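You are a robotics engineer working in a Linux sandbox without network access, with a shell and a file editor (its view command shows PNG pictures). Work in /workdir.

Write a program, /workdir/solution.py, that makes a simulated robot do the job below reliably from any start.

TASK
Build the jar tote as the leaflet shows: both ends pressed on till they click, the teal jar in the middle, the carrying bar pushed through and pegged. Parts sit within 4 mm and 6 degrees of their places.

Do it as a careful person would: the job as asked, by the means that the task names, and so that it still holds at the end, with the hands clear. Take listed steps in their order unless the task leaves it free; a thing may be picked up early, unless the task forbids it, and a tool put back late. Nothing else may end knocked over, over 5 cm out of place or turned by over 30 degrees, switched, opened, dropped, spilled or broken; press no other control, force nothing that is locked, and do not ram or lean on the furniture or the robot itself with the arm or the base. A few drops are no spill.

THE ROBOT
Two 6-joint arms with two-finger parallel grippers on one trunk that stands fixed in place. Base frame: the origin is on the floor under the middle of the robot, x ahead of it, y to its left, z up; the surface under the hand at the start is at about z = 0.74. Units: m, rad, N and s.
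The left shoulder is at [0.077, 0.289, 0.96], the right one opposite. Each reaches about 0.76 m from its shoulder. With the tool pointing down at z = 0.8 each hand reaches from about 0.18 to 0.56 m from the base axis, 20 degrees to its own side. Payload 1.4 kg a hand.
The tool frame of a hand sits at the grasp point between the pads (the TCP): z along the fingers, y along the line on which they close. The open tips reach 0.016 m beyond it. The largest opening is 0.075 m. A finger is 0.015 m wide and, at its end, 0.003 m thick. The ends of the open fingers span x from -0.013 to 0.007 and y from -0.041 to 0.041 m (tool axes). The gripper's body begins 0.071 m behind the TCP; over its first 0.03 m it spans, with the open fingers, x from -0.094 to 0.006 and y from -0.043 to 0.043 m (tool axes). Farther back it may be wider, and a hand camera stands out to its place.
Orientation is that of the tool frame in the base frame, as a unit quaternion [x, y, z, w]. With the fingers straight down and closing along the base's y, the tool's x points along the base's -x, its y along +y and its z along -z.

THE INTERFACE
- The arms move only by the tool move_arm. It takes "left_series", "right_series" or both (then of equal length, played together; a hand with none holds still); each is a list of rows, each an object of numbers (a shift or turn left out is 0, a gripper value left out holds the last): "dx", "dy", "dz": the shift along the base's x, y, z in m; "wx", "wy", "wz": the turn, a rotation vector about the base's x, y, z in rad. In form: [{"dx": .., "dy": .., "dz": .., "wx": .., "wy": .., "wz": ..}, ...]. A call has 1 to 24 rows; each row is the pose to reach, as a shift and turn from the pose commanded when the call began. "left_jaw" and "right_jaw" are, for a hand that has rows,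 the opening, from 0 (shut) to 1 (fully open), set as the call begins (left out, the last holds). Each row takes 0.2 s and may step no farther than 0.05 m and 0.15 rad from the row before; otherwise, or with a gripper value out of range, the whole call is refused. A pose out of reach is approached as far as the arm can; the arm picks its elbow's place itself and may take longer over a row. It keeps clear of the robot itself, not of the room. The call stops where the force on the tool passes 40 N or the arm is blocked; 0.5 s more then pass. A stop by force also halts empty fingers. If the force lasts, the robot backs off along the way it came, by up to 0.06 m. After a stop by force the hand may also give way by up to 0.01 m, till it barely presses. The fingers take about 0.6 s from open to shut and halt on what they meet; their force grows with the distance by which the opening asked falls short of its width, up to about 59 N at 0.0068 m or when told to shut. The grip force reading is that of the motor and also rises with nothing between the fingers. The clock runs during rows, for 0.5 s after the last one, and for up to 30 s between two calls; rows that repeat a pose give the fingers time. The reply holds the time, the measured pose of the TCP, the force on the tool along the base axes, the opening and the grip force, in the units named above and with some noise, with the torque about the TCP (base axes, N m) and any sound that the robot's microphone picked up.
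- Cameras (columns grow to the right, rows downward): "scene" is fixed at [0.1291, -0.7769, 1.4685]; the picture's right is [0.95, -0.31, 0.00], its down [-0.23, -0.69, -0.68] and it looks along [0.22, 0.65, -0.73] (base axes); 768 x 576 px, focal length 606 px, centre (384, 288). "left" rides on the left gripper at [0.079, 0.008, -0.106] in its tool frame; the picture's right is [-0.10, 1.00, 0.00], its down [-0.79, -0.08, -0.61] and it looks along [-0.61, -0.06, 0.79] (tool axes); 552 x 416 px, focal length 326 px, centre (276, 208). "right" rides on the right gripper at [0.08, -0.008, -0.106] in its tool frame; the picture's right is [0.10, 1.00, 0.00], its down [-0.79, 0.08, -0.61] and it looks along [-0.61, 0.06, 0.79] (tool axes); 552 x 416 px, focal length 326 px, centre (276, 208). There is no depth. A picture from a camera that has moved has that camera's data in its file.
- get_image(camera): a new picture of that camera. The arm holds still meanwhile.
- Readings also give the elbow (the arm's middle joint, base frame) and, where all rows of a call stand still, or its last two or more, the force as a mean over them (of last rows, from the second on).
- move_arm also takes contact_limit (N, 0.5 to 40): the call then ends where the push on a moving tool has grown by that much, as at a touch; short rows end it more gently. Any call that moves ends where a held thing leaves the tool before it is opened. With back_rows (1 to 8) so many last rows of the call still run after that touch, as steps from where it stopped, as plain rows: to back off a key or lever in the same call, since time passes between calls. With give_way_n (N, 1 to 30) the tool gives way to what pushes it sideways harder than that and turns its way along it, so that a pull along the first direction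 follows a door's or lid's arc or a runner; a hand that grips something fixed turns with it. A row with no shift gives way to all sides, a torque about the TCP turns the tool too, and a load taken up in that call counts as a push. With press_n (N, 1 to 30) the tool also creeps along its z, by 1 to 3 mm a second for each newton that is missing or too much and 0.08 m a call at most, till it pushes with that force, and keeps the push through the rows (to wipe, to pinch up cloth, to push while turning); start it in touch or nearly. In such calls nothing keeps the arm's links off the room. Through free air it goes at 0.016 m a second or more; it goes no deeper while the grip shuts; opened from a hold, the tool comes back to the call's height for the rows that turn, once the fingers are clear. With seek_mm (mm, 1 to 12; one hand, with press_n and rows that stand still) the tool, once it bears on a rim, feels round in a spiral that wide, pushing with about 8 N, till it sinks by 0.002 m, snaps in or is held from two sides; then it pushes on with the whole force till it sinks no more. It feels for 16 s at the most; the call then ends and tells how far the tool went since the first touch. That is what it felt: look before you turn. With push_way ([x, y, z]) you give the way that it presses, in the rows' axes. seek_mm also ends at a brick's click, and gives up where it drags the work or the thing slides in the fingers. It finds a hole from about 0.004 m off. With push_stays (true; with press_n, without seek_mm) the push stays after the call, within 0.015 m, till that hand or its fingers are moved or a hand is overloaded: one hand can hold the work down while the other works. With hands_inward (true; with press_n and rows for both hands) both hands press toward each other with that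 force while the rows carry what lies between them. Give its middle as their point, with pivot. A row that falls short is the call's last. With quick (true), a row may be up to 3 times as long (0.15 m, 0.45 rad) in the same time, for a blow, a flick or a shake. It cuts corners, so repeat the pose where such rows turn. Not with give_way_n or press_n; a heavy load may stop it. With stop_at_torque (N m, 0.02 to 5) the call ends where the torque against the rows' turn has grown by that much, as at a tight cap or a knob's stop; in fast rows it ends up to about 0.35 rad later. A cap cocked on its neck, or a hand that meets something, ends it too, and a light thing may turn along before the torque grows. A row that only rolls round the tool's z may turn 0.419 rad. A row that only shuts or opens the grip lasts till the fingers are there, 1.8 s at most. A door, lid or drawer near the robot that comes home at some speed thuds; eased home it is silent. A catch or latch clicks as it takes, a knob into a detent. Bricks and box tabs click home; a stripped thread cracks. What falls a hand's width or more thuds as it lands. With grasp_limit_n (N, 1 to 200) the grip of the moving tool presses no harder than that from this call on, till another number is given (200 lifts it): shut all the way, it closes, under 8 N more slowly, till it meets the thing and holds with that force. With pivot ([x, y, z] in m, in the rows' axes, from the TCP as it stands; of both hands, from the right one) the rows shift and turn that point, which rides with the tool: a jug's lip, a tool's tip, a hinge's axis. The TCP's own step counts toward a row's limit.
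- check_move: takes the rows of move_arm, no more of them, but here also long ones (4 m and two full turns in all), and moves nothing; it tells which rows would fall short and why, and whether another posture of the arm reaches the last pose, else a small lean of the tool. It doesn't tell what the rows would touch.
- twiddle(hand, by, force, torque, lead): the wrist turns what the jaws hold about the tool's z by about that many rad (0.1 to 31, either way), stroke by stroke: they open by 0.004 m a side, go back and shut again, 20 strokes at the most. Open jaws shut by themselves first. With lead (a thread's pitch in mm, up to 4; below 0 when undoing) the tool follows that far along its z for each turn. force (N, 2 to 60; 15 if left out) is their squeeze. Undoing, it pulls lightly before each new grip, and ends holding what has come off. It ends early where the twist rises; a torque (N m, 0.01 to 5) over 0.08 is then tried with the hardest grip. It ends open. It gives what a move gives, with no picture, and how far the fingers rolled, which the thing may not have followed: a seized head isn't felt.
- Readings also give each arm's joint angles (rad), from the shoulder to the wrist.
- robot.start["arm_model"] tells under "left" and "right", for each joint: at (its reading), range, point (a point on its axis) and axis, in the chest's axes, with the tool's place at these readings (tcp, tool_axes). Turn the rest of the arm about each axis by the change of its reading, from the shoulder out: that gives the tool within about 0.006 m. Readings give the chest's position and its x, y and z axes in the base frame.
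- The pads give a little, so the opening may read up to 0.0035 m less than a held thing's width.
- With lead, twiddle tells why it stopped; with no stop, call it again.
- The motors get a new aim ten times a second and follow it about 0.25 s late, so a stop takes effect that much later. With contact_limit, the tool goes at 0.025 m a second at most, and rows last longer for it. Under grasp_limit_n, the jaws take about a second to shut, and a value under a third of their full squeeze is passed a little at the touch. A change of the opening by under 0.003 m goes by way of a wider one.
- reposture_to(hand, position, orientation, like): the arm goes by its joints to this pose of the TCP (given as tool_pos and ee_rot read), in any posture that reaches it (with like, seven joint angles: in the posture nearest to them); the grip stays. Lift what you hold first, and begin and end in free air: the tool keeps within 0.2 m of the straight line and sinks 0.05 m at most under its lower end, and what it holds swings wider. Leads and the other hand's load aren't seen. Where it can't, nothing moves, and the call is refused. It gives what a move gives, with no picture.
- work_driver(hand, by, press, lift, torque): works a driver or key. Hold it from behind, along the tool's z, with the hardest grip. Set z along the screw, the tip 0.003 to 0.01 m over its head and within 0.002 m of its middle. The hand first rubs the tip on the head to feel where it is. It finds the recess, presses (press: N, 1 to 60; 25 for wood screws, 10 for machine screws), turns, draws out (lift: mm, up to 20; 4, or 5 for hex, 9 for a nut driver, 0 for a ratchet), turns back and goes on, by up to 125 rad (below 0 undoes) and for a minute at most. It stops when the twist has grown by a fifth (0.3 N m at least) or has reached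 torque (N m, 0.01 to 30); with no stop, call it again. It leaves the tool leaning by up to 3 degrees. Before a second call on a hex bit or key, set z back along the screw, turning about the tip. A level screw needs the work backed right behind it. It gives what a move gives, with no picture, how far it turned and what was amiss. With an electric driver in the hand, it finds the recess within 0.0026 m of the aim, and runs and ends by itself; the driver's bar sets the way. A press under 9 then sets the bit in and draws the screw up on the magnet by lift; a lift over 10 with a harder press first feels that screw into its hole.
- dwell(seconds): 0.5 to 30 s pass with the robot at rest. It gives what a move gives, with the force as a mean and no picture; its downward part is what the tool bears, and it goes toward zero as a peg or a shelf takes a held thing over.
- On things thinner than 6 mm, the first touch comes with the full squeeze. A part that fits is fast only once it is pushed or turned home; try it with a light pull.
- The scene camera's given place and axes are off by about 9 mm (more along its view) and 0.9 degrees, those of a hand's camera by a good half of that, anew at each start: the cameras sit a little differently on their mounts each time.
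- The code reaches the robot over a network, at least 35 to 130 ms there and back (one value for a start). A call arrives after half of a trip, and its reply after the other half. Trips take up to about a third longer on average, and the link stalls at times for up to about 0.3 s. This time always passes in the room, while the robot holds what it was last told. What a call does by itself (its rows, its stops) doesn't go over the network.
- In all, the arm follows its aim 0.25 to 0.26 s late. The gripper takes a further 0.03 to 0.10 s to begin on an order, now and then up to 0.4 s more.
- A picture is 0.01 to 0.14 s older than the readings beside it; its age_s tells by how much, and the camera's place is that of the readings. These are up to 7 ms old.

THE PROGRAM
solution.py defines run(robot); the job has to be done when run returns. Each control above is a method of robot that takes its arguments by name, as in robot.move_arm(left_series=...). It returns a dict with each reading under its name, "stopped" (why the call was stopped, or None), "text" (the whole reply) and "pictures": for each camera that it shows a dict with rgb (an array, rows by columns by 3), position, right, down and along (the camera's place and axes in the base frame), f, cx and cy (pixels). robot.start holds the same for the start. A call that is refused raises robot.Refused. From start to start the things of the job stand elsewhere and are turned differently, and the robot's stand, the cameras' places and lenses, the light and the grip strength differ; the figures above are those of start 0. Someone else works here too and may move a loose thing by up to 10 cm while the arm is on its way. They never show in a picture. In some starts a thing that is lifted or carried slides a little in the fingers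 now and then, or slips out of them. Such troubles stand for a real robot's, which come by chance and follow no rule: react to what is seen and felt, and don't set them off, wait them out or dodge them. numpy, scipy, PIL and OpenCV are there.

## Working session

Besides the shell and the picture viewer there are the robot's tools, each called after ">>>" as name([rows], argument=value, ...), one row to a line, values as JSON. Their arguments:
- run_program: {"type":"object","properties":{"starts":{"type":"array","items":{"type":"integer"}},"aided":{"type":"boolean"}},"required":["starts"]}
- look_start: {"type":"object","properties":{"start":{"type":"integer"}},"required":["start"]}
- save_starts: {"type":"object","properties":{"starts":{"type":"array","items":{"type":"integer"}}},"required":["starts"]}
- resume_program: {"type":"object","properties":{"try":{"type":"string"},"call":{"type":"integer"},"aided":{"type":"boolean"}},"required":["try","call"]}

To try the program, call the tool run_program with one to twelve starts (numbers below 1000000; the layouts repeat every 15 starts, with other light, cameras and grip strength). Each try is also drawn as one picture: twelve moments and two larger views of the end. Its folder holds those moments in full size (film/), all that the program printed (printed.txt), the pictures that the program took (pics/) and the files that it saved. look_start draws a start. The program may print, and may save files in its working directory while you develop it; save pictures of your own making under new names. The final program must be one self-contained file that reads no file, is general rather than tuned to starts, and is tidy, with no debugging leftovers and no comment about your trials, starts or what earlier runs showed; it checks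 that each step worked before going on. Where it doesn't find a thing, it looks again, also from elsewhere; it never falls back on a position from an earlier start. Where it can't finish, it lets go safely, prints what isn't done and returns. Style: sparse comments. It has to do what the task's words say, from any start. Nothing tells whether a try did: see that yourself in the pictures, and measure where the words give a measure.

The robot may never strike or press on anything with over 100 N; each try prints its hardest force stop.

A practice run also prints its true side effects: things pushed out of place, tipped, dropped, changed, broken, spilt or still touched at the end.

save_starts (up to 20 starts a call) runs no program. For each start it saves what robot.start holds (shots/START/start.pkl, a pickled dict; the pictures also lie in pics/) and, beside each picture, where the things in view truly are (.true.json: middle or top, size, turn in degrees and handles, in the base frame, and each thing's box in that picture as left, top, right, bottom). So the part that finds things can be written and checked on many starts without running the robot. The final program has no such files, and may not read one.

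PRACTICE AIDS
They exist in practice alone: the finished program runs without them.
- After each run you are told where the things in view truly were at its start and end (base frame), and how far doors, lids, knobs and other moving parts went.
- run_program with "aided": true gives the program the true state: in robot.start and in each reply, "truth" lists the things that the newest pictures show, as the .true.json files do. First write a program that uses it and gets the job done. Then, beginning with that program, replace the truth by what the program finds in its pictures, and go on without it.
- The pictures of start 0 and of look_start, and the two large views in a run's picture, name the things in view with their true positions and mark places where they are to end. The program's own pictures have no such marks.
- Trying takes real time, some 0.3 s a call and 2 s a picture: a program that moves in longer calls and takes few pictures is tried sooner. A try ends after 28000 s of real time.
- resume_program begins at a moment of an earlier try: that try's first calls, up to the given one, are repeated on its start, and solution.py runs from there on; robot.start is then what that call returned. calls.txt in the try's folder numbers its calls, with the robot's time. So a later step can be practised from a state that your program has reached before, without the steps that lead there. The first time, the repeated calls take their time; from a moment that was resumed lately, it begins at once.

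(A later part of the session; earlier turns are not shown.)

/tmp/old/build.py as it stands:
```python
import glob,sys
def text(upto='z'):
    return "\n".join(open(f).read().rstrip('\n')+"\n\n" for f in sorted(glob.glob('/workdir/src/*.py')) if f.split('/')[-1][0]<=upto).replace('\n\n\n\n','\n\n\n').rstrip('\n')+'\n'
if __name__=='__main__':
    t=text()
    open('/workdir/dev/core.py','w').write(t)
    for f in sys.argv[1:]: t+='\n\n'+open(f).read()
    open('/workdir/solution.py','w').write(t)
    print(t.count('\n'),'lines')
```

```bash
cd /workdir; cat src/g_find.py; cat dev/x_main.py; cat dev/plan.json; ls runs | tail -20
```

```text
# ---------------------------------------------------------------- finding the things

ROUND = ("jar", "teal jar", "peg")
HOLDERS = {"end": "stand", "peg": "block"}
# How each kind may lie on the table; the first way is the upright one.
RESTS = {kind: [np.eye(4)] for kind in SHAPES}
RESTS["end"].append(pose((-0.085, 0, 0.008), rot(EY * np.pi / 2)))
RESTS["slat"].append(pose((0, 0.014, 0.006), rot(EX * np.pi / 2)))
RESTS["bar"] = [pose(0.008 * EZ), pose(0.008 * EZ, rot(EX * np.pi / 2))]
RESTS["jar"] += [pose((-0.03, 0, 0.025), rot(EY * np.pi / 2)), pose(0.06 * EZ, rot(EY * np.pi))]
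RESTS["teal jar"] = RESTS["jar"]
RESTS["peg"] += [pose((-0.026, 0, 0.007), rot(EY * np.pi / 2)), pose(0.0522 * EZ, rot(EY * np.pi))]
WORK_AREA = np.array([(0.17, -0.62), (0.7, 0.52)])
# Shoulder, elbow and wrist for looking at the near, middle and far part of the table.
GAZES = np.array([(-0.11, 0.3, -0.14), (-0.12, 0.14, -0.22), (0.02, -0.04, -0.34)])


def overlap(a, b):
    if norm(a.middle() - b.middle()) > a.shape.radius + b.shape.radius:
        return False
    if {a.kind, b.kind} == {"peg", "block"} and abs(a.pose()[2, 3] - b.pose()[2, 3]) > 0.004:
        return False
    return any((second.shape.distance(carry(inv(second.pose()) @ first.pose(), first.shape.dots[:200])) < -0.002).any()
               or norm(first.middle() - second.middle()) < 0.008 for first, second in ((a, b), (b, a)))


def leeway(kind, place, askew):
    """How far from a guess a thing may lie, one column a way; askew is 0 for one that lies flat, and up to 1."""
    ways = np.diag(doubt((35, 35, 0.15 + 20 * askew), (0.05 + 14 * askew, 0.05 + 14 * askew, 14)))
    if kind in ROUND:
        ways[3:] -= np.outer(place[:3, 2], place[:3, 2]) @ ways[3:]
    return ways


def lowest(shape, T):
    return carry(T, shape.corners)[:, 2].min()


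def levelled(thing):
    """The nearest pose in which a thing rests flat on the table."""
    T = thing.pose()
    up = T[2, :3]
    faces = [EZ * np.sign(up[2]), unit(up * (1, 1, 0))] if thing.kind in ROUND else np.diag(np.sign(up))
    T = turned(T, np.cross(T[:3, :3] @ max(faces, key=up.dot), EZ), thing.middle())
    return shifted(T, (TABLE - lowest(thing.shape, T)) * EZ)


class Scout:
    """Finds the things that the world lacks, and how far the free table reaches."""

    def __init__(self, world):
        self.world, self.mirages, self.area = world, [], WORK_AREA.copy()

    def lacking(self):
        return [kind for kind, count in STOCK.items() if len(self.world.all(kind)) < count]

    def anchored(self):
        """Whether the floor, which all else is measured from, has been seen where it is believed to be."""
        return any(floor.hits for floor in self.world.all("floor"))

    def seeds(self, view, eye, known):
        """The pixels over the work area that show none of the known things."""
        u = np.dstack(np.meshgrid(*(np.arange(0, n, 4) for n in view.size))).reshape(-1, 2)
        rays = view.rays(u) @ eye[:3, :3].T
        spots = eye[:2, 3] + rays[:, :2] * (TABLE + 0.02 - eye[2, 3]) / np.minimum(rays[:, 2:], -1e-3)
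        area = ((spots > self.area[0]) & (spots < self.area[1])).all(1).reshape(view.size[::-1] // 4)
        known = view.silhouette([(thing.shape, inv(eye) @ thing.pose(), 0) for thing in known])
        return cv2.resize(area.astype(np.uint8), tuple(view.size)) * (1 - view.covered) * (1 - known)

    def guesses(self, view, eye, kind, effort):
        """Where a thing may be: upright; with some effort also lying; with more also leaning on other things."""
        world, shape = self.world, SHAPES[kind]
        rests = RESTS[kind][:1 + effort]
        if effort > 1 and kind in GRASPS:
            tilts = [pose(R=rot(world.rng.normal(size=3) * (0.15, 0.25 * (effort - 1) ** 1.5, 0))) @ rest
                     for rest in rests[:2] + 2 * rests[:2][-1:]]
            rests = rests + [shifted(T, (world.rng.uniform(0, 0.025) - lowest(shape, T)) * EZ) for T in tilts]
        bare = self.seeds(view, eye, world.things)
        anywhere = self.seeds(view, eye, world.all(kind)) if effort > 1 else bare
        return [place for i, rest in enumerate(rests) for place in
                view.guesses(shape, rest, eye, anywhere if i > 3 else bare, world.rng)[:STOCK.get(kind, 1) + 3]]

    def candidates(self, view, camera, kind, effort):
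        """Sightings of new things of a kind, the best first; each with its merit, its guess and how askew it may be."""
        world, shape, eye = self.world, SHAPES[kind], camera.pose()
        parts, found, sway = world.robot_parts(camera, eye), [], world.belief.spread(None, camera)
        places = [(holder.pose() @ pose(seat), True) for holder in world.all(HOLDERS.get(kind)) for seat in SEATS[kind]]
        for place, sunk in places + [(place, False) for place in self.guesses(view, eye, kind, effort)]:
            trial = Thing(kind, shape, place)
            leaning = kind in GRASPS and not sunk and (effort > 1 or (effort and self.crowded(trial)))
            if self.taken(trial, world.all(kind) if leaning else world.things):
                continue
            blockers, fits = world.stage(trial, eye, parts)[2], []
            for askew in range(1 + leaning):
                own = adjoint(inv(eye)) @ trial.sway() @ leeway(kind, place, askew) * (0.05 if sunk else 1)
                start = fits[0].pose if fits and fits[0].support > 0.7 else inv(eye) @ place
                fits.append(view.find(shape, start, own @ own.T + sway, blockers, world.rng, within=3 + 3 * askew))
            fit, askew = (fits[-1], 1) if fits[-1].support > fits[0].support + 0.04 else (fits[0], 0.25 * leaning)
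            trial.place, share = eye @ fit.pose, fit.count / view.whole(shape, fit.pose) + 0.3 * sunk
            merit = min(fit.support - 0.78, (share - 0.75) / 2)
            if share > 0.55 and fit.count > 50:
                merit = max(merit, fit.support - 0.92)
            merit -= 0.1 * any(norm(trial.middle() - spot) < 0.025 for name, spot in self.mirages if name == kind)
            absurd = leaning and (lowest(shape, trial.place) < TABLE - 0.015 or (kind == "peg" and self.in_tote(trial)))
            if (merit > -0.15 and fit.count >= 15 and fit.colour > 0.35 and not absurd
                    and self.surroundings(view, eye, trial, blockers) > (0.6 if leaning else 0.3)):
                found.append((merit, fit, place, askew))
        return sorted(found, key=lambda each: -each[1].support - 0.3 * each[1].colour - 0.2 * each[0])

    def crowded(self, trial):
        return self.world.spare(carry(trial.pose(), trial.shape.probes), np.zeros(48), [trial]).min() < 0.02

    def taken(self, trial, things):
        return any(thing.shape.radius > 0.6 * trial.shape.radius and overlap(trial, thing) for thing in things)

    def in_tote(self, thing):
        floor, = self.world.all("floor")
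        return (abs(carry(inv(floor.pose()) @ thing.pose(), thing.shape.probes)[:, :2]) < (0.13, 0.055)).all(1).any()

    def surroundings(self, view, eye, trial, blockers):
        """How well the table shows round a thing's foot, as it does not round one drawn on the leaflet."""
        ring = carry(trial.pose(), trial.shape.probes) + circle(0.012, 0, sides=48)
        X = carry(inv(eye), ring * (1, 1, 0) + TABLE * EZ)
        X = X[view.sees(X, (blockers[0] + [(trial.shape, inv(eye) @ trial.pose(), MM)], blockers[1]))]
        return 1 if len(X) < 8 else likeness(view.sample(view.tones, view.project(X)), GREEN).mean()

    def discover(self, view, camera, kind, effort, ease):
        world = self.world
        for merit, sighting, place, askew in self.candidates(view, camera, kind, effort):
            trial = Thing(kind, SHAPES[kind], camera.pose() @ sighting.pose)
            weak = merit < -ease * (2.5 if askew == 0.25 else 1)
            if weak or len(world.all(kind)) == STOCK.get(kind) or self.taken(trial, world.things):
                continue
            for smaller in [thing for thing in world.things if overlap(trial, thing) and thing.parent is None]:
                world.forget(smaller)
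            thing = world.add(kind, place, leeway(kind, place, askew))
            thing.askew = askew > 0
            world.accept(thing, camera, sighting)
            trace('found', kind, thing.middle(), thing.pose()[2, :3], '%.2f %.2f %d merit %.2f' % (*sighting[3:], merit), askew)
            if kind == "full stand":
                return self.unpack(thing)

    def verify(self, thing):
        """Looks at a thing from close by, and from other sides till it is clear how it lies, or that it is not there."""
        world, seen = self.world, 0
        floor, = world.all("floor")
        free = [arm for arm in world.arms if arm.held is None]
        watcher = min(free, key=lambda arm: norm(arm.chain.points[0] - thing.middle()))
        world.park(world.other(watcher))
        for _ in range(3):
            seen += world.examine(watcher, thing)
            tips = carry(inv(floor.pose()) @ thing.pose(), thing.shape.probes[:2])
            vague = unsure(world.belief.spread(thing, floor), tips, 0 * EZ)
            if thing.misses > seen or (seen > thing.askew and vague < 0.003 and thing.clearest > 0.75):
                break
        trace('verified', thing.kind, seen, thing.misses, vague / MM, thing.middle(), thing.pose()[2, :3])
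        if thing.misses > seen or not seen or thing.clearest < 0.75:
            self.mirages.append((thing.kind, thing.middle()))
            return world.lose(thing)
        thing.hits += 1
        if thing.askew:
            self.level(thing)

    def level(self, thing):
        """A thing that is seen to lie nearly flat on the table does so exactly."""
        flat_pose, probes = levelled(thing), thing.shape.probes
        off = (carry(thing.pose(), probes) - carry(flat_pose, probes))[:, 2]
        if off.max() < 0.004 or not self.crowded(thing):
            there = adjoint(pose(-thing.middle()))
            information = there.T @ np.diag(np.array([0, 0, 1, 1, 1, 0]) / doubt(0.2, 0.1) ** 2) @ there
            self.world.belief.learn(thing, None, flat_pose, information)
            thing.askew = False

    def unpack(self, stand):
        stand.kind, stand.shape = "stand", SHAPES["stand"]
        for seat in SEATS["end"]:
            end = self.world.add("end", pose(seat), doubt((1, 3, 0.3), (0.1, 1, 0.5)))
            end.parent = stand
            self.world.belief.attach(end, None)

    def scan(self, camera, effort=0):
        world, ease = self.world, 0.04 * min(max(effort - 1, 0), 1)
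        view = world.picture(camera)
        world.check(view, camera, world.things, world.all("slat") + world.all("bar"))
        for floor in world.all("floor"):
            # A fallen part that is yet to be found may lie on the floor and hide it.
            if effort and floor.hits > 3 and GRASPS.keys() & self.lacking():
                floor.misses = 0
        for thing in [thing for thing in world.things if thing.parent is None and thing.misses > min(thing.hits, 2)]:
            world.lose(thing)
        if not world.all("floor"):
            self.discover(view, camera, "floor", 0, ease)
        if not world.all("floor") or world.vagueness(world.all("floor")[0], camera) > 0.008:
            return view
        if not world.all("stand") and not world.all("end"):
            self.discover(view, camera, "full stand", 0, ease + 0.08)
        for kind in self.lacking():
            if effort or kind not in ("stand", "end"):
                self.discover(view, camera, kind, effort, ease)
        if camera.parent is not None:
            X = carry(inv(camera.pose()), GRID)
            world.green |= view.frames(X) & (view.sample(view.paint_map(GREEN, 4), view.project(X) / 2) > 0.6)
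        return view

    def bounds(self):
        """Puts the wall where the table's green ends on the left, and the leaflet where it ends ahead."""
        world, x, y = self.world, GRID[0, :, 0], GRID[:, 0, 1]
        for thing in world.things:
            world.green |= thing.shape.distance(carry(inv(thing.pose()), GRID.reshape(-1, 3))).reshape(len(y), -1) < 0.03
        world.wall = np.median(np.where(world.green, y[:, None], 0).max(0)[(x > 0.25) & (x < 0.5)]) + 0.01
        self.area[1, 1] = world.wall
        middle = (y > -0.5) & (y < 0.3)
        bands = np.lib.stride_tricks.sliding_window_view(np.where(world.green, x, 0).max(1)[middle], 40)
        first = np.sort(bands, 1)[:, -12:].mean(1).argmin()
        world.leaflet = np.percentile(bands[first], 60) + 0.005, y[middle][first + 20]

    def viewpoints(self, first, stray):
        """Takes the free hands' cameras over the table, and yields one at each stop."""
        world = self.world
        for arm in (first, world.other(first)):
            turns = (0.6, -0.25) if arm.hand == "right" else (-0.7, 0.0)
            for turn, gazes in zip(turns, (GAZES[[1, 2, 0]], GAZES) if arm.held is None else ()):
                world.park(world.other(arm))
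                for gaze in gazes:
                    aside = world.rng.uniform(-stray, stray, 6) * (0.25, 0.05, 0, 0, 0.15, 0.5)
                    world.go(arm, np.r_[turn, gaze, 0, 0] + aside, jaw=0.02)
                    yield arm.camera
                if turn > 0.5:
                    yield world.scene

    def survey(self):
        for camera in self.viewpoints(self.world.arms[1], 0):
            self.scan(camera)
        self.bounds()

    def search(self, first, rounds):
        """Looks from ever new places till each thing is known and has been seen again."""
        world = self.world
        for again in range(rounds):
            for camera in self.viewpoints(first, 1):
                self.scan(camera, 1 + again)
                self.verify_new()
                if not self.lacking() and all(thing.hits for thing in world.things):
                    return

    def verify_new(self):
        world = self.world
        for thing in [thing for thing in world.things if not thing.hits and thing.kind in GRASPS]:
            if thing in world.things and thing.parent is None and self.anchored():
                self.verify(thing)
import sys; sys.path.insert(0,'/workdir/dev')
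import harness
from harness import *
import resource,traceback,json
CFG=json.load(open('/workdir/dev/plan.json'))
def run(robot):
    bot,J=begin(robot); st=os.getcwd().split('start')[-1]; plan=CFG.get(st); harness.HOVER=True
    if J is None:
        J=Job(bot); J.drop=plan; J.prepare(); w=J.world; say('lacking',J.scout.lacking(),w.wall,w.leaflet); checkpoint(J,w)
    w=J.world; troubles=0
    seated=lambda kind: sum(x.site is not None for x in w.all(kind))
    def drop(t):
        d=getattr(J,'drop',None)
        if d and t.kind==d[0] and seated(t.kind)>=d[1]: J.drop=None; return True
    harness.DROP=drop
    for n in range(STEPS):
        try:
            if J.advance(): break
        except Trouble as e:
            say('TROUBLE',e); J.setbacks+=1; troubles+=1
            if troubles>=LIMIT or J.setbacks>8: break
        except Exception: say('CRASH',traceback.format_exc()); break
        checkpoint(J,w,n)
        if plan and plan[2] and seated(plan[0])>plan[1]: break
    for arm in w.arms:
        try: J.withdraw(arm)
        except Trouble as e: say('TROUBLE',e)
    say('UNDONE',J.undone(),'troubles',troubles,'MB',resource.getrusage(0).ru_maxrss//1000)
LIMIT=12; STEPS=70
{"285": ["end", 0, 1], "286": ["end", 0, 1], "300": ["end", 1, 1], "301": ["end", 1, 1], "288": ["end", 0, 1], "304": ["end", 1, 1]}045_start288
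045_start289
045_start290
045_start291
045_start292
045_start293
046_start283
047_start283
048_start282
048_start283
048_start284
048_start285
048_start286
048_start288
049_start285
049_start286
049_start288
049_start300
049_start301
049_start304
```

```bash
cd /workdir; cat dev/harness.py; cat dev/build.py; cat dev/env.sh; cat dev/sub.py; ls runs/049_start301; tail -60 runs/049_start301/printed.txt | cut -c1-200
```

```text
"development wrapper: counts calls, logs looks, writes checkpoints"
import core,pickle,time,os,numpy as np
from core import *
np.set_printoptions(precision=2,suppress=True,linewidth=200)
U6=np.repeat([MM,DEG],3)
class Bot:
    def __init__(s,r): s.r=r; s.start=r.start; s.Refused=r.Refused; s.n=0; s.last=r.start; s.t=r.start.get('time',0)
    def __getstate__(s): return dict(n=s.n)
    def __setstate__(s,d): s.__dict__.update(d)
    def __getattr__(s,name):
        if name.startswith('_'): raise AttributeError(name)
        def call(**a):
            r=getattr(s.r,name)(**a); s.n+=1; s.last=r; s.t=r.get('time',s.t)
            if name!='get_image':
                extra=[l for l in r.get('text','').split('\n') if l.split(':')[0] not in r and l.strip() and 'joints allow' not in l]
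                new={k:r[k] for k in r if not k.startswith(('left','right','chest')) and k not in ('time','stopped','text','truth','pictures')}
                if r.get('stopped') or extra or new: say('   >>',r.get('stopped') or '',r.get('heard') or new,extra or '')
            tail=s.__dict__.get('tail')
            if tail and s.n<=tail[0] and name!='get_image':
                s.r.dwell(seconds=0.5); g=s.r.get_image(camera='scene'); B.last=g; tr=truth_of(tail[1]); B.last=r
                say('   after',np.array(r[tail[2]+'_tool_pos']),[(t['centre'],t['tilt']) for t in tr])
            return r
        return call
B=None; LOG=None
def say(*a):
    out=[]
    for x in a:
        if isinstance(x,np.ndarray) and x.shape==(6,): x=np.round(x/U6,1)
        if isinstance(x,float): x='%.4g'%x
        out.append(str(x))
    if out[0] in ('TROUBLE','UNDONE','CRASH'): print(B.n,*[o[:90] if out[0]!='CRASH' else o for o in out],flush=True)
    with open('live.txt','a') as f: print('[%d t%.0f c%.0f]'%(B.n,B.t,time.process_time()),*out,file=f)
core.trace=say
_check=World.check
def check(w,view,camera,things,focus=()):
    e0=inv(camera.pose()); before={t:e0@t.pose() for t in w.things}; m={t:t.misses for t in w.things}
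    seen=_check(w,view,camera,things,focus); e=camera.pose()
    p=B.last['pictures'][camera.name]
    pickle.dump(dict(n=B.n,cam=camera.name,jpg=cv2.imencode('.png',p['rgb'],[cv2.IMWRITE_PNG_COMPRESSION,1])[1],f=p['f'],cx=p['cx'],cy=p['cy'],eye=e,truth=B.last.get('truth'),
        things=[(t.kind,before.get(t),inv(e)@t.pose(),'+' if t in seen else '-' if t.misses>m[t] else '?' if t in things else ' ',t in focus) for t in w.things],
        arms=[(a.opening,inv(e)@a.pose()) for a in w.arms],balls=w.robot_parts(camera,e)[1]),LOG); LOG.flush()
    if focus and len(focus)<5: say('look',camera.name,' '.join(t.kind[:3]+('+' if t in seen else '-' if t.misses>m[t] else '?')+'*'*(t in focus)+('%.2f/%.1f/%d'%t.score if getattr(t,'score',None) else '') for t in things if t in focus or getattr(t,'score',None)))
    for t in things: t.score=None
    return seen
World.check=check
_drive=Arm.drive
def drive(a,path,push=None,free=True,jaw=None):
    r0=a.read.copy(); aim0=a.aim.copy(); q0=a.joints().copy(); tr=a.trail.copy(); ok=_drive(a,path,push,free,jaw)
    with open('drives.pkl','ab') as f: pickle.dump(dict(n=B.n,h=a.hand,q0=q0,r0=r0,aim0=aim0,path=path,push=push,free=free,ok=ok,aim=a.aim,read=a.read,q=a.joints(),held=a.held and a.held.kind,trail=tr,F=a.reply[a.hand+'_force']),f)
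    return ok
Arm.drive=drive
DROP=None; HOVER=False
_go=World.go
def go(w,arm,goal,jaw=None,**k):
    if arm.held and DROP and DROP(arm.held):
        way=w.route(arm,goal,arm.opening)
        if way is not None:
            path=np.concatenate([arm.line(a,b,last=0.008) for a,b in zip(way[:-1],way[1:])]); k=len(path) if HOVER else int(np.random.default_rng(B.n).integers(3,min(len(path),26)))
            arm.drive(path[:k]); say('DROP',arm.held.kind,k,len(path),arm.held.middle()); B.tail=(B.n+4,arm.held.kind,arm.hand); arm.grip(arm.opening+.012); arm.grip(0); raise Trouble('dev drop')
    return _go(w,arm,goal,jaw,**k)
World.go=go
def truth_of(kind):
    key={'slat':'slat','end':'tote end','bar':'bar','jar':'jar','teal jar':'jar','peg':'turned'}.get(kind,kind)
    return [t for t in B.last.get('truth') or [] if key in t['name']]
def begin(robot):
    "returns the saved state when resumed"
    global B,LOG
    LOG=open('looks.pkl','wb')
    if robot.start.get('time',1)>0:
        bot,state=pickle.load(open(open('/workdir/dev/resume.txt').read().strip(),'rb')); n=bot.n; bot.__init__(robot); bot.n=n; B=bot; mend(state)
        return B,state
    B=Bot(robot); return B,None
class P(pickle.Pickler):
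    def reducer_override(s,o):
        if isinstance(o,Shape):
            for k,v in SHAPES.items():
                if v is o: return shape_of,(k,)
        return NotImplemented
def shape_of(k): return SHAPES[k]
def checkpoint(state,w,label=''):
    for a in w.arms: a.reply={k:v for k,v in a.reply.items() if k!='pictures'}
    with open('ck%d.pkl'%B.n,'wb') as f: P(f).dump((B,state))
    say('== checkpoint',label)
def mend(J):
    w=J.world; J.prepared=True
    if not hasattr(w,'green'): w.green=J.scout.green
    if not hasattr(J.scout,'area'): J.scout.area=WORK_AREA.copy()
    if not hasattr(J.scout,'mirages'): J.scout.mirages=[]
    for t in w.things:
        if not hasattr(t,'askew'): t.askew=False
        if not hasattr(t,'holes'): t.holes=0
        if not hasattr(t,'clearest'): t.clearest=1
    for a in w.arms:
        if not hasattr(a,'shunned'): a.shunned=[]
        if not hasattr(a,'adrift'): a.adrift=0
def load(run,n):
    J=pickle.load(open('/workdir/runs/%s/ck%d.pkl'%(run,n),'rb'))[1]; mend(J); return J
"build.py: dev core; build.py final: self-contained solution.py without the dev-only statements"
import glob,sys,ast
def text():
    return "\n".join(open(f).read().rstrip('\n')+"\n\n" for f in sorted(glob.glob('/workdir/src/*.py'))).replace('\n\n\n\n','\n\n\n').rstrip('\n')+'\n'
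def strip(t):
    lines=t.split('\n'); kill=set()
    for n in ast.walk(ast.parse(t)):
        dev=isinstance(n,ast.Expr) and isinstance(n.value,ast.Call) and ast.unparse(n.value.func) in ('trace','self.tell')
        dev|=isinstance(n,ast.Assign) and ast.unparse(n.targets[0])=='thing.score'
        if dev: kill|=set(range(n.lineno-1,n.end_lineno))
        if isinstance(n,ast.FunctionDef) and n.name in ('trace','tell'): kill|=set(range(n.lineno-1,n.end_lineno+(2 if n.name=='trace' else 1)))
    out='\n'.join(l.rstrip() for i,l in enumerate(lines) if i not in kill); ast.parse(out); return out
if __name__=='__main__':
    t=text()
    open('/workdir/dev/core.py','w').write(t)
    if sys.argv[1:]:
        t=strip(t)+'\n\n'+open('/workdir/dev/footer.py').read(); open('/workdir/solution.py','w').write(t)
    else: open('/workdir/solution.py','w').write(open('/workdir/dev/x_main.py').read())
    print(t.count('\n'),'lines')
export OMP_NUM_THREADS=1 OPENBLAS_NUM_THREADS=1 MALLOC_MMAP_THRESHOLD_=1000000000 MALLOC_TRIM_THRESHOLD_=2000000000
export PYTHONPATH=/workdir/dev:$PYTHONPATH
def sub(f,a,b):
    f=f if f.startswith('/') else '/workdir/src/'+f
    s=open(f).read(); assert s.count(a)==1,(f,s.count(a),a); open(f,'w').write(s.replace(a,b))
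def between(f,a,b,new):
    f=f if f.startswith('/') else '/workdir/src/'+f
    s=open(f).read(); assert s.count(a)==1,(f,s.count(a),a); i=s.index(a); j=s.index(b,i+1) if b else len(s); open(f,'w').write(s[:i]+new+s[j:])
calls.txt
ck116.pkl
ck151.pkl
ck189.pkl
ck226.pkl
ck263.pkl
ck27.pkl
ck299.pkl
ck336.pkl
ck37.pkl
ck372.pkl
ck409.pkl
ck64.pkl
ck76.pkl
ck79.pkl
drives.pkl
film.png
live.txt
printed.txt
solution.py
79 TROUBLE dev drop
189 TROUBLE the floor is not in sight
226 TROUBLE the floor is not in sight
263 TROUBLE the floor is not in sight
299 TROUBLE the floor is not in sight
336 TROUBLE the floor is not in sight
372 TROUBLE the floor is not in sight
409 TROUBLE the floor is not in sight
445 TROUBLE the floor is not in sight
456 UNDONE ['end', 'lower slat', 'lower slat', 'upper slat', 'upper slat', 'jar', 'teal jar', 'jar',  troubles 9 MB 202
```

```bash
cd /workdir; cat src/e_arm.py; sed -n 1,30p solution.py; tail -20 solution.py
```

```text
# ---------------------------------------------------------------- what is believed, and how surely

def doubt(shift, turn):
    """Six standard deviations from millimetres and degrees."""
    return np.r_[np.broadcast_to(shift, 3) * MM, np.broadcast_to(turn, 3) * DEG]


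def pose_of(member):
    """None stands for the table, whose frame is the base frame."""
    return np.eye(4) if member is None else member.pose()


class Belief:
    """One Kalman filter over the errors of both arms, their cameras and all things."""

    def __init__(self):
        self.P = np.zeros((0, 0))
        self.members = []

    def join(self, member, sigma):
        member.slot = np.arange(len(sigma)) + len(self.P)
        self.P = np.pad(self.P, (0, len(sigma)))
        self.members.append(member)
        self.loosen(member.slot, sigma)

    def leave(self, member):
        self.members.remove(member)
        self.P = np.delete(np.delete(self.P, member.slot, 0), member.slot, 1)
        for each in self.members:
            each.slot = each.slot - len(member.slot) * (each.slot > member.slot[0])

    def loosen(self, slot, sigma, keep=1.0):
        self.P[slot] *= keep
        self.P[:, slot] *= keep
        root = np.diag(sigma) if np.ndim(sigma) == 1 else sigma
        self.P[np.ix_(slot, slot)] += root @ root.T

    def sway(self, member):
        """How the errors twist a member about the base origin."""
        H = np.zeros((6, len(self.P)))
        while member is not None:
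            H[:, member.slot] += member.sway()
            member = member.parent
        return H

    def between(self, member, other):
        """How the errors twist a member as the other one has it."""
        return adjoint(inv(pose_of(other))) @ (self.sway(member) - self.sway(other))

    def spread(self, member, other):
        H = self.between(member, other)
        return H @ self.P @ H.T

    def learn(self, member, other, seen, information, pull=0):
        """Takes in that the member lies at the pose seen from the other, or off it as pull says."""
        total = np.zeros(len(self.P))
        for _ in range(3):
            H = self.between(member, other)
            miss = unscrew(seen @ inv(member.pose()) @ pose_of(other))
            gain = self.P @ H.T @ np.linalg.inv(np.eye(6) + information @ H @ self.P @ H.T)
            step = gain @ (information @ (miss + H @ total) + pull) - total
            total += step
            for each in self.members:
                each.correct(step[each.slot])
            if abs(step).max() < 0.004:
                break
        self.P -= gain @ information @ H @ self.P
        self.P = (self.P + self.P.T) / 2

    def attach(self, thing, parent):
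        twist, T = self.sway(thing) - self.sway(parent), thing.pose()
        thing.parent, thing.place = parent, inv(pose_of(parent)) @ T
        self.restate(thing.slot, np.linalg.solve(thing.sway(), twist))

    def restate(self, slot, rows):
        change = np.eye(len(self.P))
        change[slot] = rows
        self.P = change @ self.P @ change.T


class Thing:
    """A body whose place is given in its parent: the table (None), a hand or another thing."""

    def __init__(self, kind, shape, place, parent=None):
        self.kind, self.shape, self.place, self.parent = kind, shape, place, parent
        self.hits = self.misses = self.clearest = self.holes = 0
        self.site, self.askew = None, False

    def pose(self):
        return self.place if self.parent is None else self.parent.pose() @ self.place

    def middle(self):
        return carry(self.pose(), self.shape.middle)

    def sway(self):
        frame = pose(carry(self.place, self.shape.middle))
        return adjoint(frame if self.parent is None else self.parent.pose() @ frame)

    def correct(self, step):
        if step.any():
            self.place = shifted(turned(self.place, step[3:], carry(self.place, self.shape.middle)), step[:3])


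class Camera:
    def __init__(self, name, picture, arm=None):
        self.name, self.parent, self.lens = name, arm, Lens(picture)
        self.given = self.place = camera_pose(picture) if arm is None else inv(arm.chain.first) @ camera_pose(picture)
        self.table = table_tone(picture)

    def pose(self):
        return self.place if self.parent is None else self.parent.pose() @ self.place

    def sway(self):
        return adjoint(self.pose())

    def correct(self, step):
        self.place = self.place @ screw(step)


# ---------------------------------------------------------------- the arms

ROW = ("dx", "dy", "dz", "wx", "wy", "wz")
WIDEST = 0.075
PAD = np.array([-1, 0, 8]) * MM
STIFFNESS = np.array([80, 80, 80, 10, 10, 10])
TRAIL = np.array([5, 3, 4.5, 5.5, 5.5, 5.5]) * 0.001
TRAIL_BY_WEIGHT = np.array([0, 1.2, 1, 3.5, 10, 0]) * 0.001
PLAY = 0.003
FINEST = 0.0008
ARM_BALLS = 16
STRAY = 0.002
# About how far each joint moves the hand, in metres a radian.
LEVERS = np.array([0.4, 0.4, 0.35, 0.22, 0.2, 0.15])


class Arm:
    """Moves in true joint angles, which differ from the readings by errors that the belief learns."""

    def __init__(self, robot, hand, belief):
        self.robot, self.hand, self.belief = robot, hand, belief
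        self.chain = Chain(robot.start, hand)
        self.parent = self.held = None
        self.reply, self.heard = robot.start, ""
        self.opening = robot.start[hand + "_grip_width"]
        self.read = self.aim = self.chain.solve(self.chain.first)
        self.side, self.shunned, self.adrift = np.zeros(6), [], 0
        self.rest = np.array([0 if hand == "left" else -0.8, -0.35, 0.45, -0.5, 0, 0])
        # Rows: joint offsets, sag under weight, play in the gears, the unexplained rest, base and tool offsets.
        self.errors = np.zeros((6, 6))
        self.errors[0] = np.array([0, 0.4, -0.3, 0, 0, 0]) * DEG
        self.errors[1] = np.array([0, 0.06, 0.03, 0.3, 0.5, 0]) * DEG
        self.errors[2] = np.array([-2.5, 0, 0, -0.5, -1, -1]) * 0.001
        self.errors[4, 4], self.now = -DEG, None
        self.errors[4, [0, 2]] = gap(self.pose(), self.chain.first)[[0, 2]] + MM
        belief.join(self, np.r_[np.array([0.4, 0.5, 0.5, 2.2, 1.3, 2.2, 0, 0.08, 0.12, 0.3, 0.5, 0.3]) * DEG,
                                np.array([1, 0.5, 0.5, 1.5, 1.5, 2]) * 0.001, np.full(6, STRAY),
                                doubt((2, 2.5, 1.5), (0.2, 0.4, 0.3)), doubt((0.7, 0.3, 1.5), 0.2)])
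        # The readings are zeroed so that the tool starts near its read place, whatever the joints' offsets.
        drift = (adjoint(pose(-self.chain.first[:3, 3])) @ belief.sway(self))[[0, 2]]
        drift[:, self.slot[24:27]] *= -1
        belief.restate(self.slot[[24, 26]], -drift)
        self.camera = Camera(hand, robot.start["pictures"][hand], self)
        belief.join(self.camera, doubt((4, 5, 6), 0.4))
        # For each joint, how far the command lies off the reading: on average, and more while it moves.
        self.trail = np.c_[np.zeros(6), TRAIL]
        self.trail_doubt = np.tile(np.diag([0.005, 0.002]) ** 2, (6, 1, 1))
        self.correct(np.zeros(36))

    def correct(self, step):
        self.errors = self.errors + step.reshape(6, 6)
        self.now = None

    def factors(self, read, side):
        return np.stack(np.broadcast_arrays(1, self.chain.weight(read), side, 1), -2)

    def state(self):
        if self.now is None:
            factors = self.factors(self.read, self.side)
            q = self.read + (factors * self.errors[:4]).sum(0)
            self.now = q, self.tool(q), factors
        return self.now

    def joints(self):
        return self.state()[0]

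    def pose(self):
        return self.state()[1]

    def base(self):
        foot = pose(self.chain.points[0])
        return foot @ screw(self.errors[4]) @ inv(foot)

    def tool(self, q):
        return self.base() @ self.chain.tool(q) @ screw(self.errors[5])

    def solve(self, T):
        return self.chain.solve(inv(self.base()) @ T @ screw(-self.errors[5]))

    def bend(self, q):
        fore = self.chain.points[3] - self.chain.points[2]
        return q[..., 2] + np.arctan2(fore[0], fore[2])

    def room(self, q):
        """How far, in rad, the joints stay from their limits and the elbow from straight."""
        read = q - self.errors[0]
        room = np.minimum(np.minimum(read - self.chain.low, self.chain.high - read).min(-1), (self.bend(q) - 0.2) / 2)
        return np.nan_to_num(np.minimum(room, 1.4 - abs(q[..., 4])), nan=-1)

    def sway(self):
        q, T, factors = self.state()
        twists = adjoint(self.base()) @ self.chain.twists(q)
        return np.hstack([twists * row for row in factors] + [adjoint(pose(self.chain.points[0])), adjoint(T)])

    def balls(self, q, opening):
        """Balls that fill the arm and then the hand, at each of the joint angles q."""
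        frames, p = self.base() @ self.chain.links(q), self.chain.points
        hand = hand_balls(round(opening / MM))
        parts = [(frames[:, 1], np.linspace(p[1], p[2], 6), 0.052),
                 (frames[:, 2], np.linspace(p[2] + 0.055 * EZ, p[3], 6), 0.038),
                 (frames[:, 3], p[4] + np.array([(0.05, 0, 0.01), (0.07, 0, 0.01), (0, 0, 0), (0, 0, 0.045)]), 0.037),
                 (frames[:, 5] @ self.chain.home @ screw(self.errors[5]), hand[:, :3], hand[:, 3])]
        found = []
        for T, centres, radius in parts:
            centres = centres @ T[:, :3, :3].transpose(0, 2, 1) + T[:, None, :3, 3]
            found.append(np.dstack([centres, np.broadcast_to(radius, centres.shape[:2])]))
        return np.concatenate(found, 1)

    def note(self, T):
        read = self.chain.solve(T)
        if np.isnan(read).any():
            return
        change = read - self.read
        keep = np.exp(-norm(change) / 0.5)
        self.belief.loosen(self.slot[18:24], np.full(6, STRAY * np.sqrt(1 - keep ** 2)), keep)
        self.errors[3] *= keep
        self.side = np.clip(self.side + change / PLAY, -1, 1)
        self.read, self.now = read, None

    def send(self, rows, jaw=None, **options):
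        options[self.hand + "_series"] = [dict(zip(ROW, map(float, row))) for row in rows]
        if jaw is not None:
            options[self.hand + "_jaw"] = float(np.clip(jaw / WIDEST, 0, 1))
        try:
            self.reply = self.robot.move_arm(**options)
        except self.robot.Refused as refusal:
            raise Trouble(f"the {self.hand} arm refused a move: {refusal}") from None
        self.opening = self.reply[self.hand + "_grip_width"]
        self.heard += str(self.reply.get("heard") or "")
        self.note(pose(self.reply[self.hand + "_tool_pos"],
                       Rotation.from_quat(self.reply[self.hand + "_ee_rot"]).as_matrix()))

    def grip(self, opening, **options):
        self.send(np.zeros((5, 6)), opening, **options)

    def leading(self, goals, ways):
        """The command that brings the joints to these readings when they come the given ways."""
        return goals + self.trail[:, 0] + (self.trail[:, 1] + TRAIL_BY_WEIGHT * abs(self.chain.weight(goals))) * ways

    def halt(self, path):
        """The robot has cut a move short. Where it met a fixed thing, that posture is shunned from now on."""
        self.aim, self.adrift = self.read, 0 if self.reply["stopped"] else 3
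        self.trail_doubt[:, 0, 0] += 0.01 ** 2
        if "robot's body" in self.reply["text"] or "was blocked" in self.reply["text"]:
            ahead = path[norm(path - self.joints()).argmin():][:3][-1]
            self.shunned.append(self.joints() + 0.1 * unit(ahead - self.joints()))
        raise Trouble(f"the {self.hand} arm was stopped: {self.reply['stopped'] or 'out of reach'}")

    def drive(self, path, push=None, free=True, jaw=None):
        """Follows true joint angles, one set a row, leading each joint by what its friction takes.

        push holds for each row a force and torque, about the base origin, that the tool is to exert.
        """
        if np.isnan(path).any() or self.bend(path[-1]) < 0.15:
            raise Trouble(f"out of the {self.hand} arm's reach")
        steps = np.diff(path, axis=0, prepend=self.joints()[None])
        ways = np.array(list(itertools.accumulate(steps / FINEST, lambda a, b: np.clip(a + b, -1, 1),
                                                  initial=np.zeros(6)))[1:])
        sides = np.where(abs(ways) > 0.9, ways, self.side)
        goals = path - (self.factors(path - self.errors[0], sides) * self.errors[:4]).sum(-2)
        aims = self.leading(goals, ways)
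        if push is not None:
            aims += np.einsum("nij,ni->nj", self.chain.twists(path), push) / STIFFNESS
        aims = np.r_[self.aim[None], aims]
        tools = self.chain.tool(aims)
        rows = [max(norm(step[:3]) / 0.042, norm(step[3:]) / 0.13) for step in map(gap, tools, tools[1:])]
        rows[0] = max(rows[0], abs(aims[1] - aims[0]).sum() / 0.07)
        aims = np.concatenate([np.linspace(a, b, int(count) + 2)[1:] for a, b, count in zip(aims, aims[1:], rows)])
        for first in range(0, len(aims), 20):
            chunk, origin = aims[first:first + 20], self.chain.tool(self.aim)
            self.send([gap(origin, T) for T in self.chain.tool(chunk)], jaw)
            self.aim = chunk[-1]
            if self.reply["stopped"] or "out of reach" in self.reply["text"]:
                self.halt(path)
        self.side, self.now = np.where(abs(ways[-1]) > 0.9, sides[-1], self.side), None
        self.trail_doubt[:, 0, 0] += 0.001 ** 2 + (0.002 * min(norm(steps).sum(), 1)) ** 2
        if free and self.adrift:
            # After a row out of reach, the pose that the robot counts from is known only roughly.
            self.aim = self.aim + (self.read - goals[-1]) / (4 - self.adrift)
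            self.adrift -= 1
        elif free:
            terms = np.c_[np.ones(6), ways[-1]] * (abs(ways[-1]) > 0.9)[:, None]
            miss = np.clip(goals[-1] - self.read, -0.04, 0.04)
            lever = np.einsum("jab,jb->ja", self.trail_doubt, terms)
            gain = lever / ((lever * terms).sum(1, keepdims=True) + 0.004 ** 2)
            self.trail = np.clip(self.trail + gain * miss[:, None], -0.04, 0.04)
            self.trail_doubt -= gain[:, :, None] * lever[:, None]

    def line(self, start, goal, pace=0.03, last=0.002):
        """Joint angles along a straight joint move, eased at both ends; pace is in metres a row."""
        step = gap(self.tool(start), self.tool(goal))
        length = max(norm(step[:3]), 0.3 * norm(step[3:]), 0.35 * abs(goal - start).max(), 1e-6)
        marks, stride = [length], last
        while marks[-1] > stride:
            marks.append(marks[-1] - stride)
            stride = min(1.7 * stride, pace, max(marks[-1] / 2, min(0.012, pace)))
        return start + np.outer(marks[::-1], goal - start) / length

    def follow(self, way, jaw=None):
        legs = [self.line(a, b, last=0.008) for a, b in zip(way[:-2], way[1:-1])] + [self.line(*way[-2:])]
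        self.drive(np.concatenate(legs), jaw=jaw)

    def straight(self, start, goal, pace=0.01, last=0.001):
        """Joint angles along a straight move of the tool."""
        first, second = self.solve(start), self.solve(goal)
        if np.isnan([first, second]).any():
            raise Trouble(f"out of the {self.hand} arm's reach")
        shares = (self.line(first, second, pace, last) - first) @ (second - first) / max(norm(second - first) ** 2, 1e-18)
        return self.solve(np.array([stepped(start, share * gap(start, goal)) for share in shares]))
"""Builds the jar tote: ends, slats, jars, carrying bar and pegs, each steered by the cameras."""
import functools
import itertools
from collections import namedtuple
from contextlib import suppress

import cv2
import numpy as np
from scipy.sparse.csgraph import dijkstra
from scipy.spatial import ConvexHull, KDTree
from scipy.spatial.distance import cdist
from scipy.spatial.transform import Rotation

MM = 0.001
DEG = np.pi / 180
TABLE = 0.74
HANDS = ("left", "right")
EX, EY, EZ = np.eye(3)


class Trouble(Exception):
    """A step did not work out; the job goes on from what can be seen."""


# ---------------------------------------------------------------- poses

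def unit(v):
    v = np.asarray(v, float)
    return v / np.maximum(np.linalg.norm(v, axis=-1, keepdims=True), 1e-12)

            self.fitter.glide(arm, insertion.tool(np.eye(4)), 0.005, free=False)
            insertion.let_go()
        elif arm.held:
            self.fitter.regrasp(arm, [])
        self.world.park(arm)

    def undone(self):
        if not self.world.all("floor"):
            return ["floor"]
        names = [site.name for step in self.open_steps() for site in step[:2 if step[0].kind == "slat" else 1]]
        names += ["peg"] * 2 * any("bar" in name for name in names)
        return names + [part.site.name for part in self.world.things
                        if part.site and part.kind != "bar" and not part.site.holds(part, 4 * MM)]


def run(robot):
    job = Job(robot)
    job.work()
    undone = job.undone()
    print("Not done: " + ", ".join(undone) if undone else "The tote is built.")
```

```bash
cd /workdir; grep -n "" runs/049_start301/live.txt | sed -n '/DROP/,+45p' | cut -c1-220; sed -n 75,82p runs/049_start301/calls.txt | cut -c1-250
```

```text
66:[77 t142 c18] DROP end 17 17 [0.42 0.04 0.87]
67:[78 t144 c18]    after [0.42 0.04 0.94] [([0.455, -0.19, 0.838], 0), ([0.424, 0.038, 0.839], 0)]
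68:[79 t147 c18]    >>  snap 
69:[79 t147 c18]    after [0.42 0.04 0.94] [([0.455, -0.19, 0.838], 0), ([0.423, 0.038, 0.838], 0)]
70:[79 t147 c18] TROUBLE dev drop
71:[79 t147 c18] == checkpoint 3
72:[79 t147 c18] lost end [0.42 0.03 0.88]
73:[80 t152 c18]    after [0.42 0.04 1.03] [([0.455, -0.19, 0.838], 0), ([0.423, 0.038, 0.838], 0)]
74:[81 t158 c18]    after [0.26 0.15 1.03] [([0.455, -0.19, 0.838], 0), ([0.423, 0.038, 0.838], 0)]
75:[99 t203 c32] found end [0.42 0.04 0.84] [0. 0. 1.] 1.02 0.98 118 merit 0.10 1
76:[101 t210 c33] watch 169 [0.42 0.43 0.44 0.45]
77:[104 t217 c33] look left flo+*0.94/0.7/327 sla+0.95/0.9/97 bar+0.84/0.5/62 sla+0.87/0.8/68 end+*0.96/1.0/270
78:[104 t217 c34] watch 158 [0.37 0.38 0.41 0.43]
79:[106 t222 c35] look left flo+*0.94/0.7/454 sla+1.02/0.9/163 sla+0.93/0.8/56 bar+0.88/0.5/33 sla+0.94/0.9/31 end+*0.92/0.9/226
80:[106 t222 c35] verified end 2 0 0.2386 [0.42 0.04 0.84] [0. 0. 1.]
81:[106 t222 c35] holes 4 [ 0. -0.  1.]
82:[106 t222 c40] plan end 7.692 left [ 0. 25. 90.] [ 0.   -0.94 -0.34] tip 0
83:[109 t236 c40] look left sla+0.96/1.0/75 sla+0.95/0.8/82 end+*0.90/0.8/218
84:[109 t236 c40] confirm [ 0.29  0.35 -0.95]
85:[111 t239 c40] look left flo+0.92/0.3/130 sla+1.00/0.9/159 sla+0.90/0.9/86 end+*0.83/0.8/297
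86:[111 t239 c40] confirm [-0.21 -0.41 -0.05]
87:[113 t243 c40] at grasp [ 0.6 -0.1  0.   0.1  0.  -0. ]
88:[114 t245 c40] width 0.0156
89:[116 t248 c41] look left flo?0.22/0.2/52 sla+1.00/1.0/146 end+*0.92/0.9/211
90:[116 t248 c41] hold [ 0.2 -0.1 -0.9 -0.   0.2 -0.1]
91:[116 t248 c41] == checkpoint 4
92:[116 t248 c41] lost jar [ 0.48 -0.34  0.77]
93:[130 t282 c50] found jar [ 0.39 -0.3   0.77] [0. 0. 1.] 1.00 0.93 84 merit 0.11 0.25
94:[130 t282 c50] watch 290 [0.5  0.51 0.61 0.63]
95:[132 t288 c51] look right flo-*0.12/0.1/401 sla+0.96/0.9/50 bar+0.98/0.7/113 sla+0.95/0.9/47 blo+1.00/0.9/93 jar+*0.99/0.9/157
96:[132 t288 c51] watch 272 [0.51 0.52 0.53 0.54]
97:[134 t293 c52] look right flo-*0.10/0.0/497 sla+0.99/0.9/58 bar+0.92/0.7/144 sla+0.98/0.7/25 tea+0.93/1.0/43 blo+1.03/0.9/60 jar+*0.98/1.0/123
98:[134 t293 c52] verified jar 2 0 0.4377 [ 0.39 -0.3   0.77] [0. 0. 1.]
99:[134 t293 c52] holes 4 [ 0. -0.  1.]
100:[134 t293 c54] regrasp 0 3.55 6.275 96
101:[138 t307 c54] look left end+*0.94/0.9/240
102:[141 t315 c54] look right end+*0.95/0.9/132
103:[141 t315 c54] confirm [ 2.78  3.54 -1.96]
104:[143 t318 c55] look right end+*0.90/0.8/152
105:[143 t318 c55] confirm [ 2.85  0.8  -2.4 ]
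106:[145 t321 c55] at grasp [ 0.2  0.1 -0.5 -0.1  0.1 -0. ]
107:[146 t323 c55] width 0.0154
108:[151 t335 c55] look right end+*0.89/0.8/173
109:[151 t335 c55] == checkpoint 5
110:[151 t335 c55] lost floor [ 0.44 -0.08  0.75]
111:[151 t335 c55] lost slat [0.35 0.27 0.75]
75 137.6 s move_arm
76 137.6 s get_image
77 142.4 s move_arm
78 144.2 s move_arm
79 145.2 s dwell
80 145.3 s get_image
81 147.4 s move_arm
82 148.5 s dwell
```

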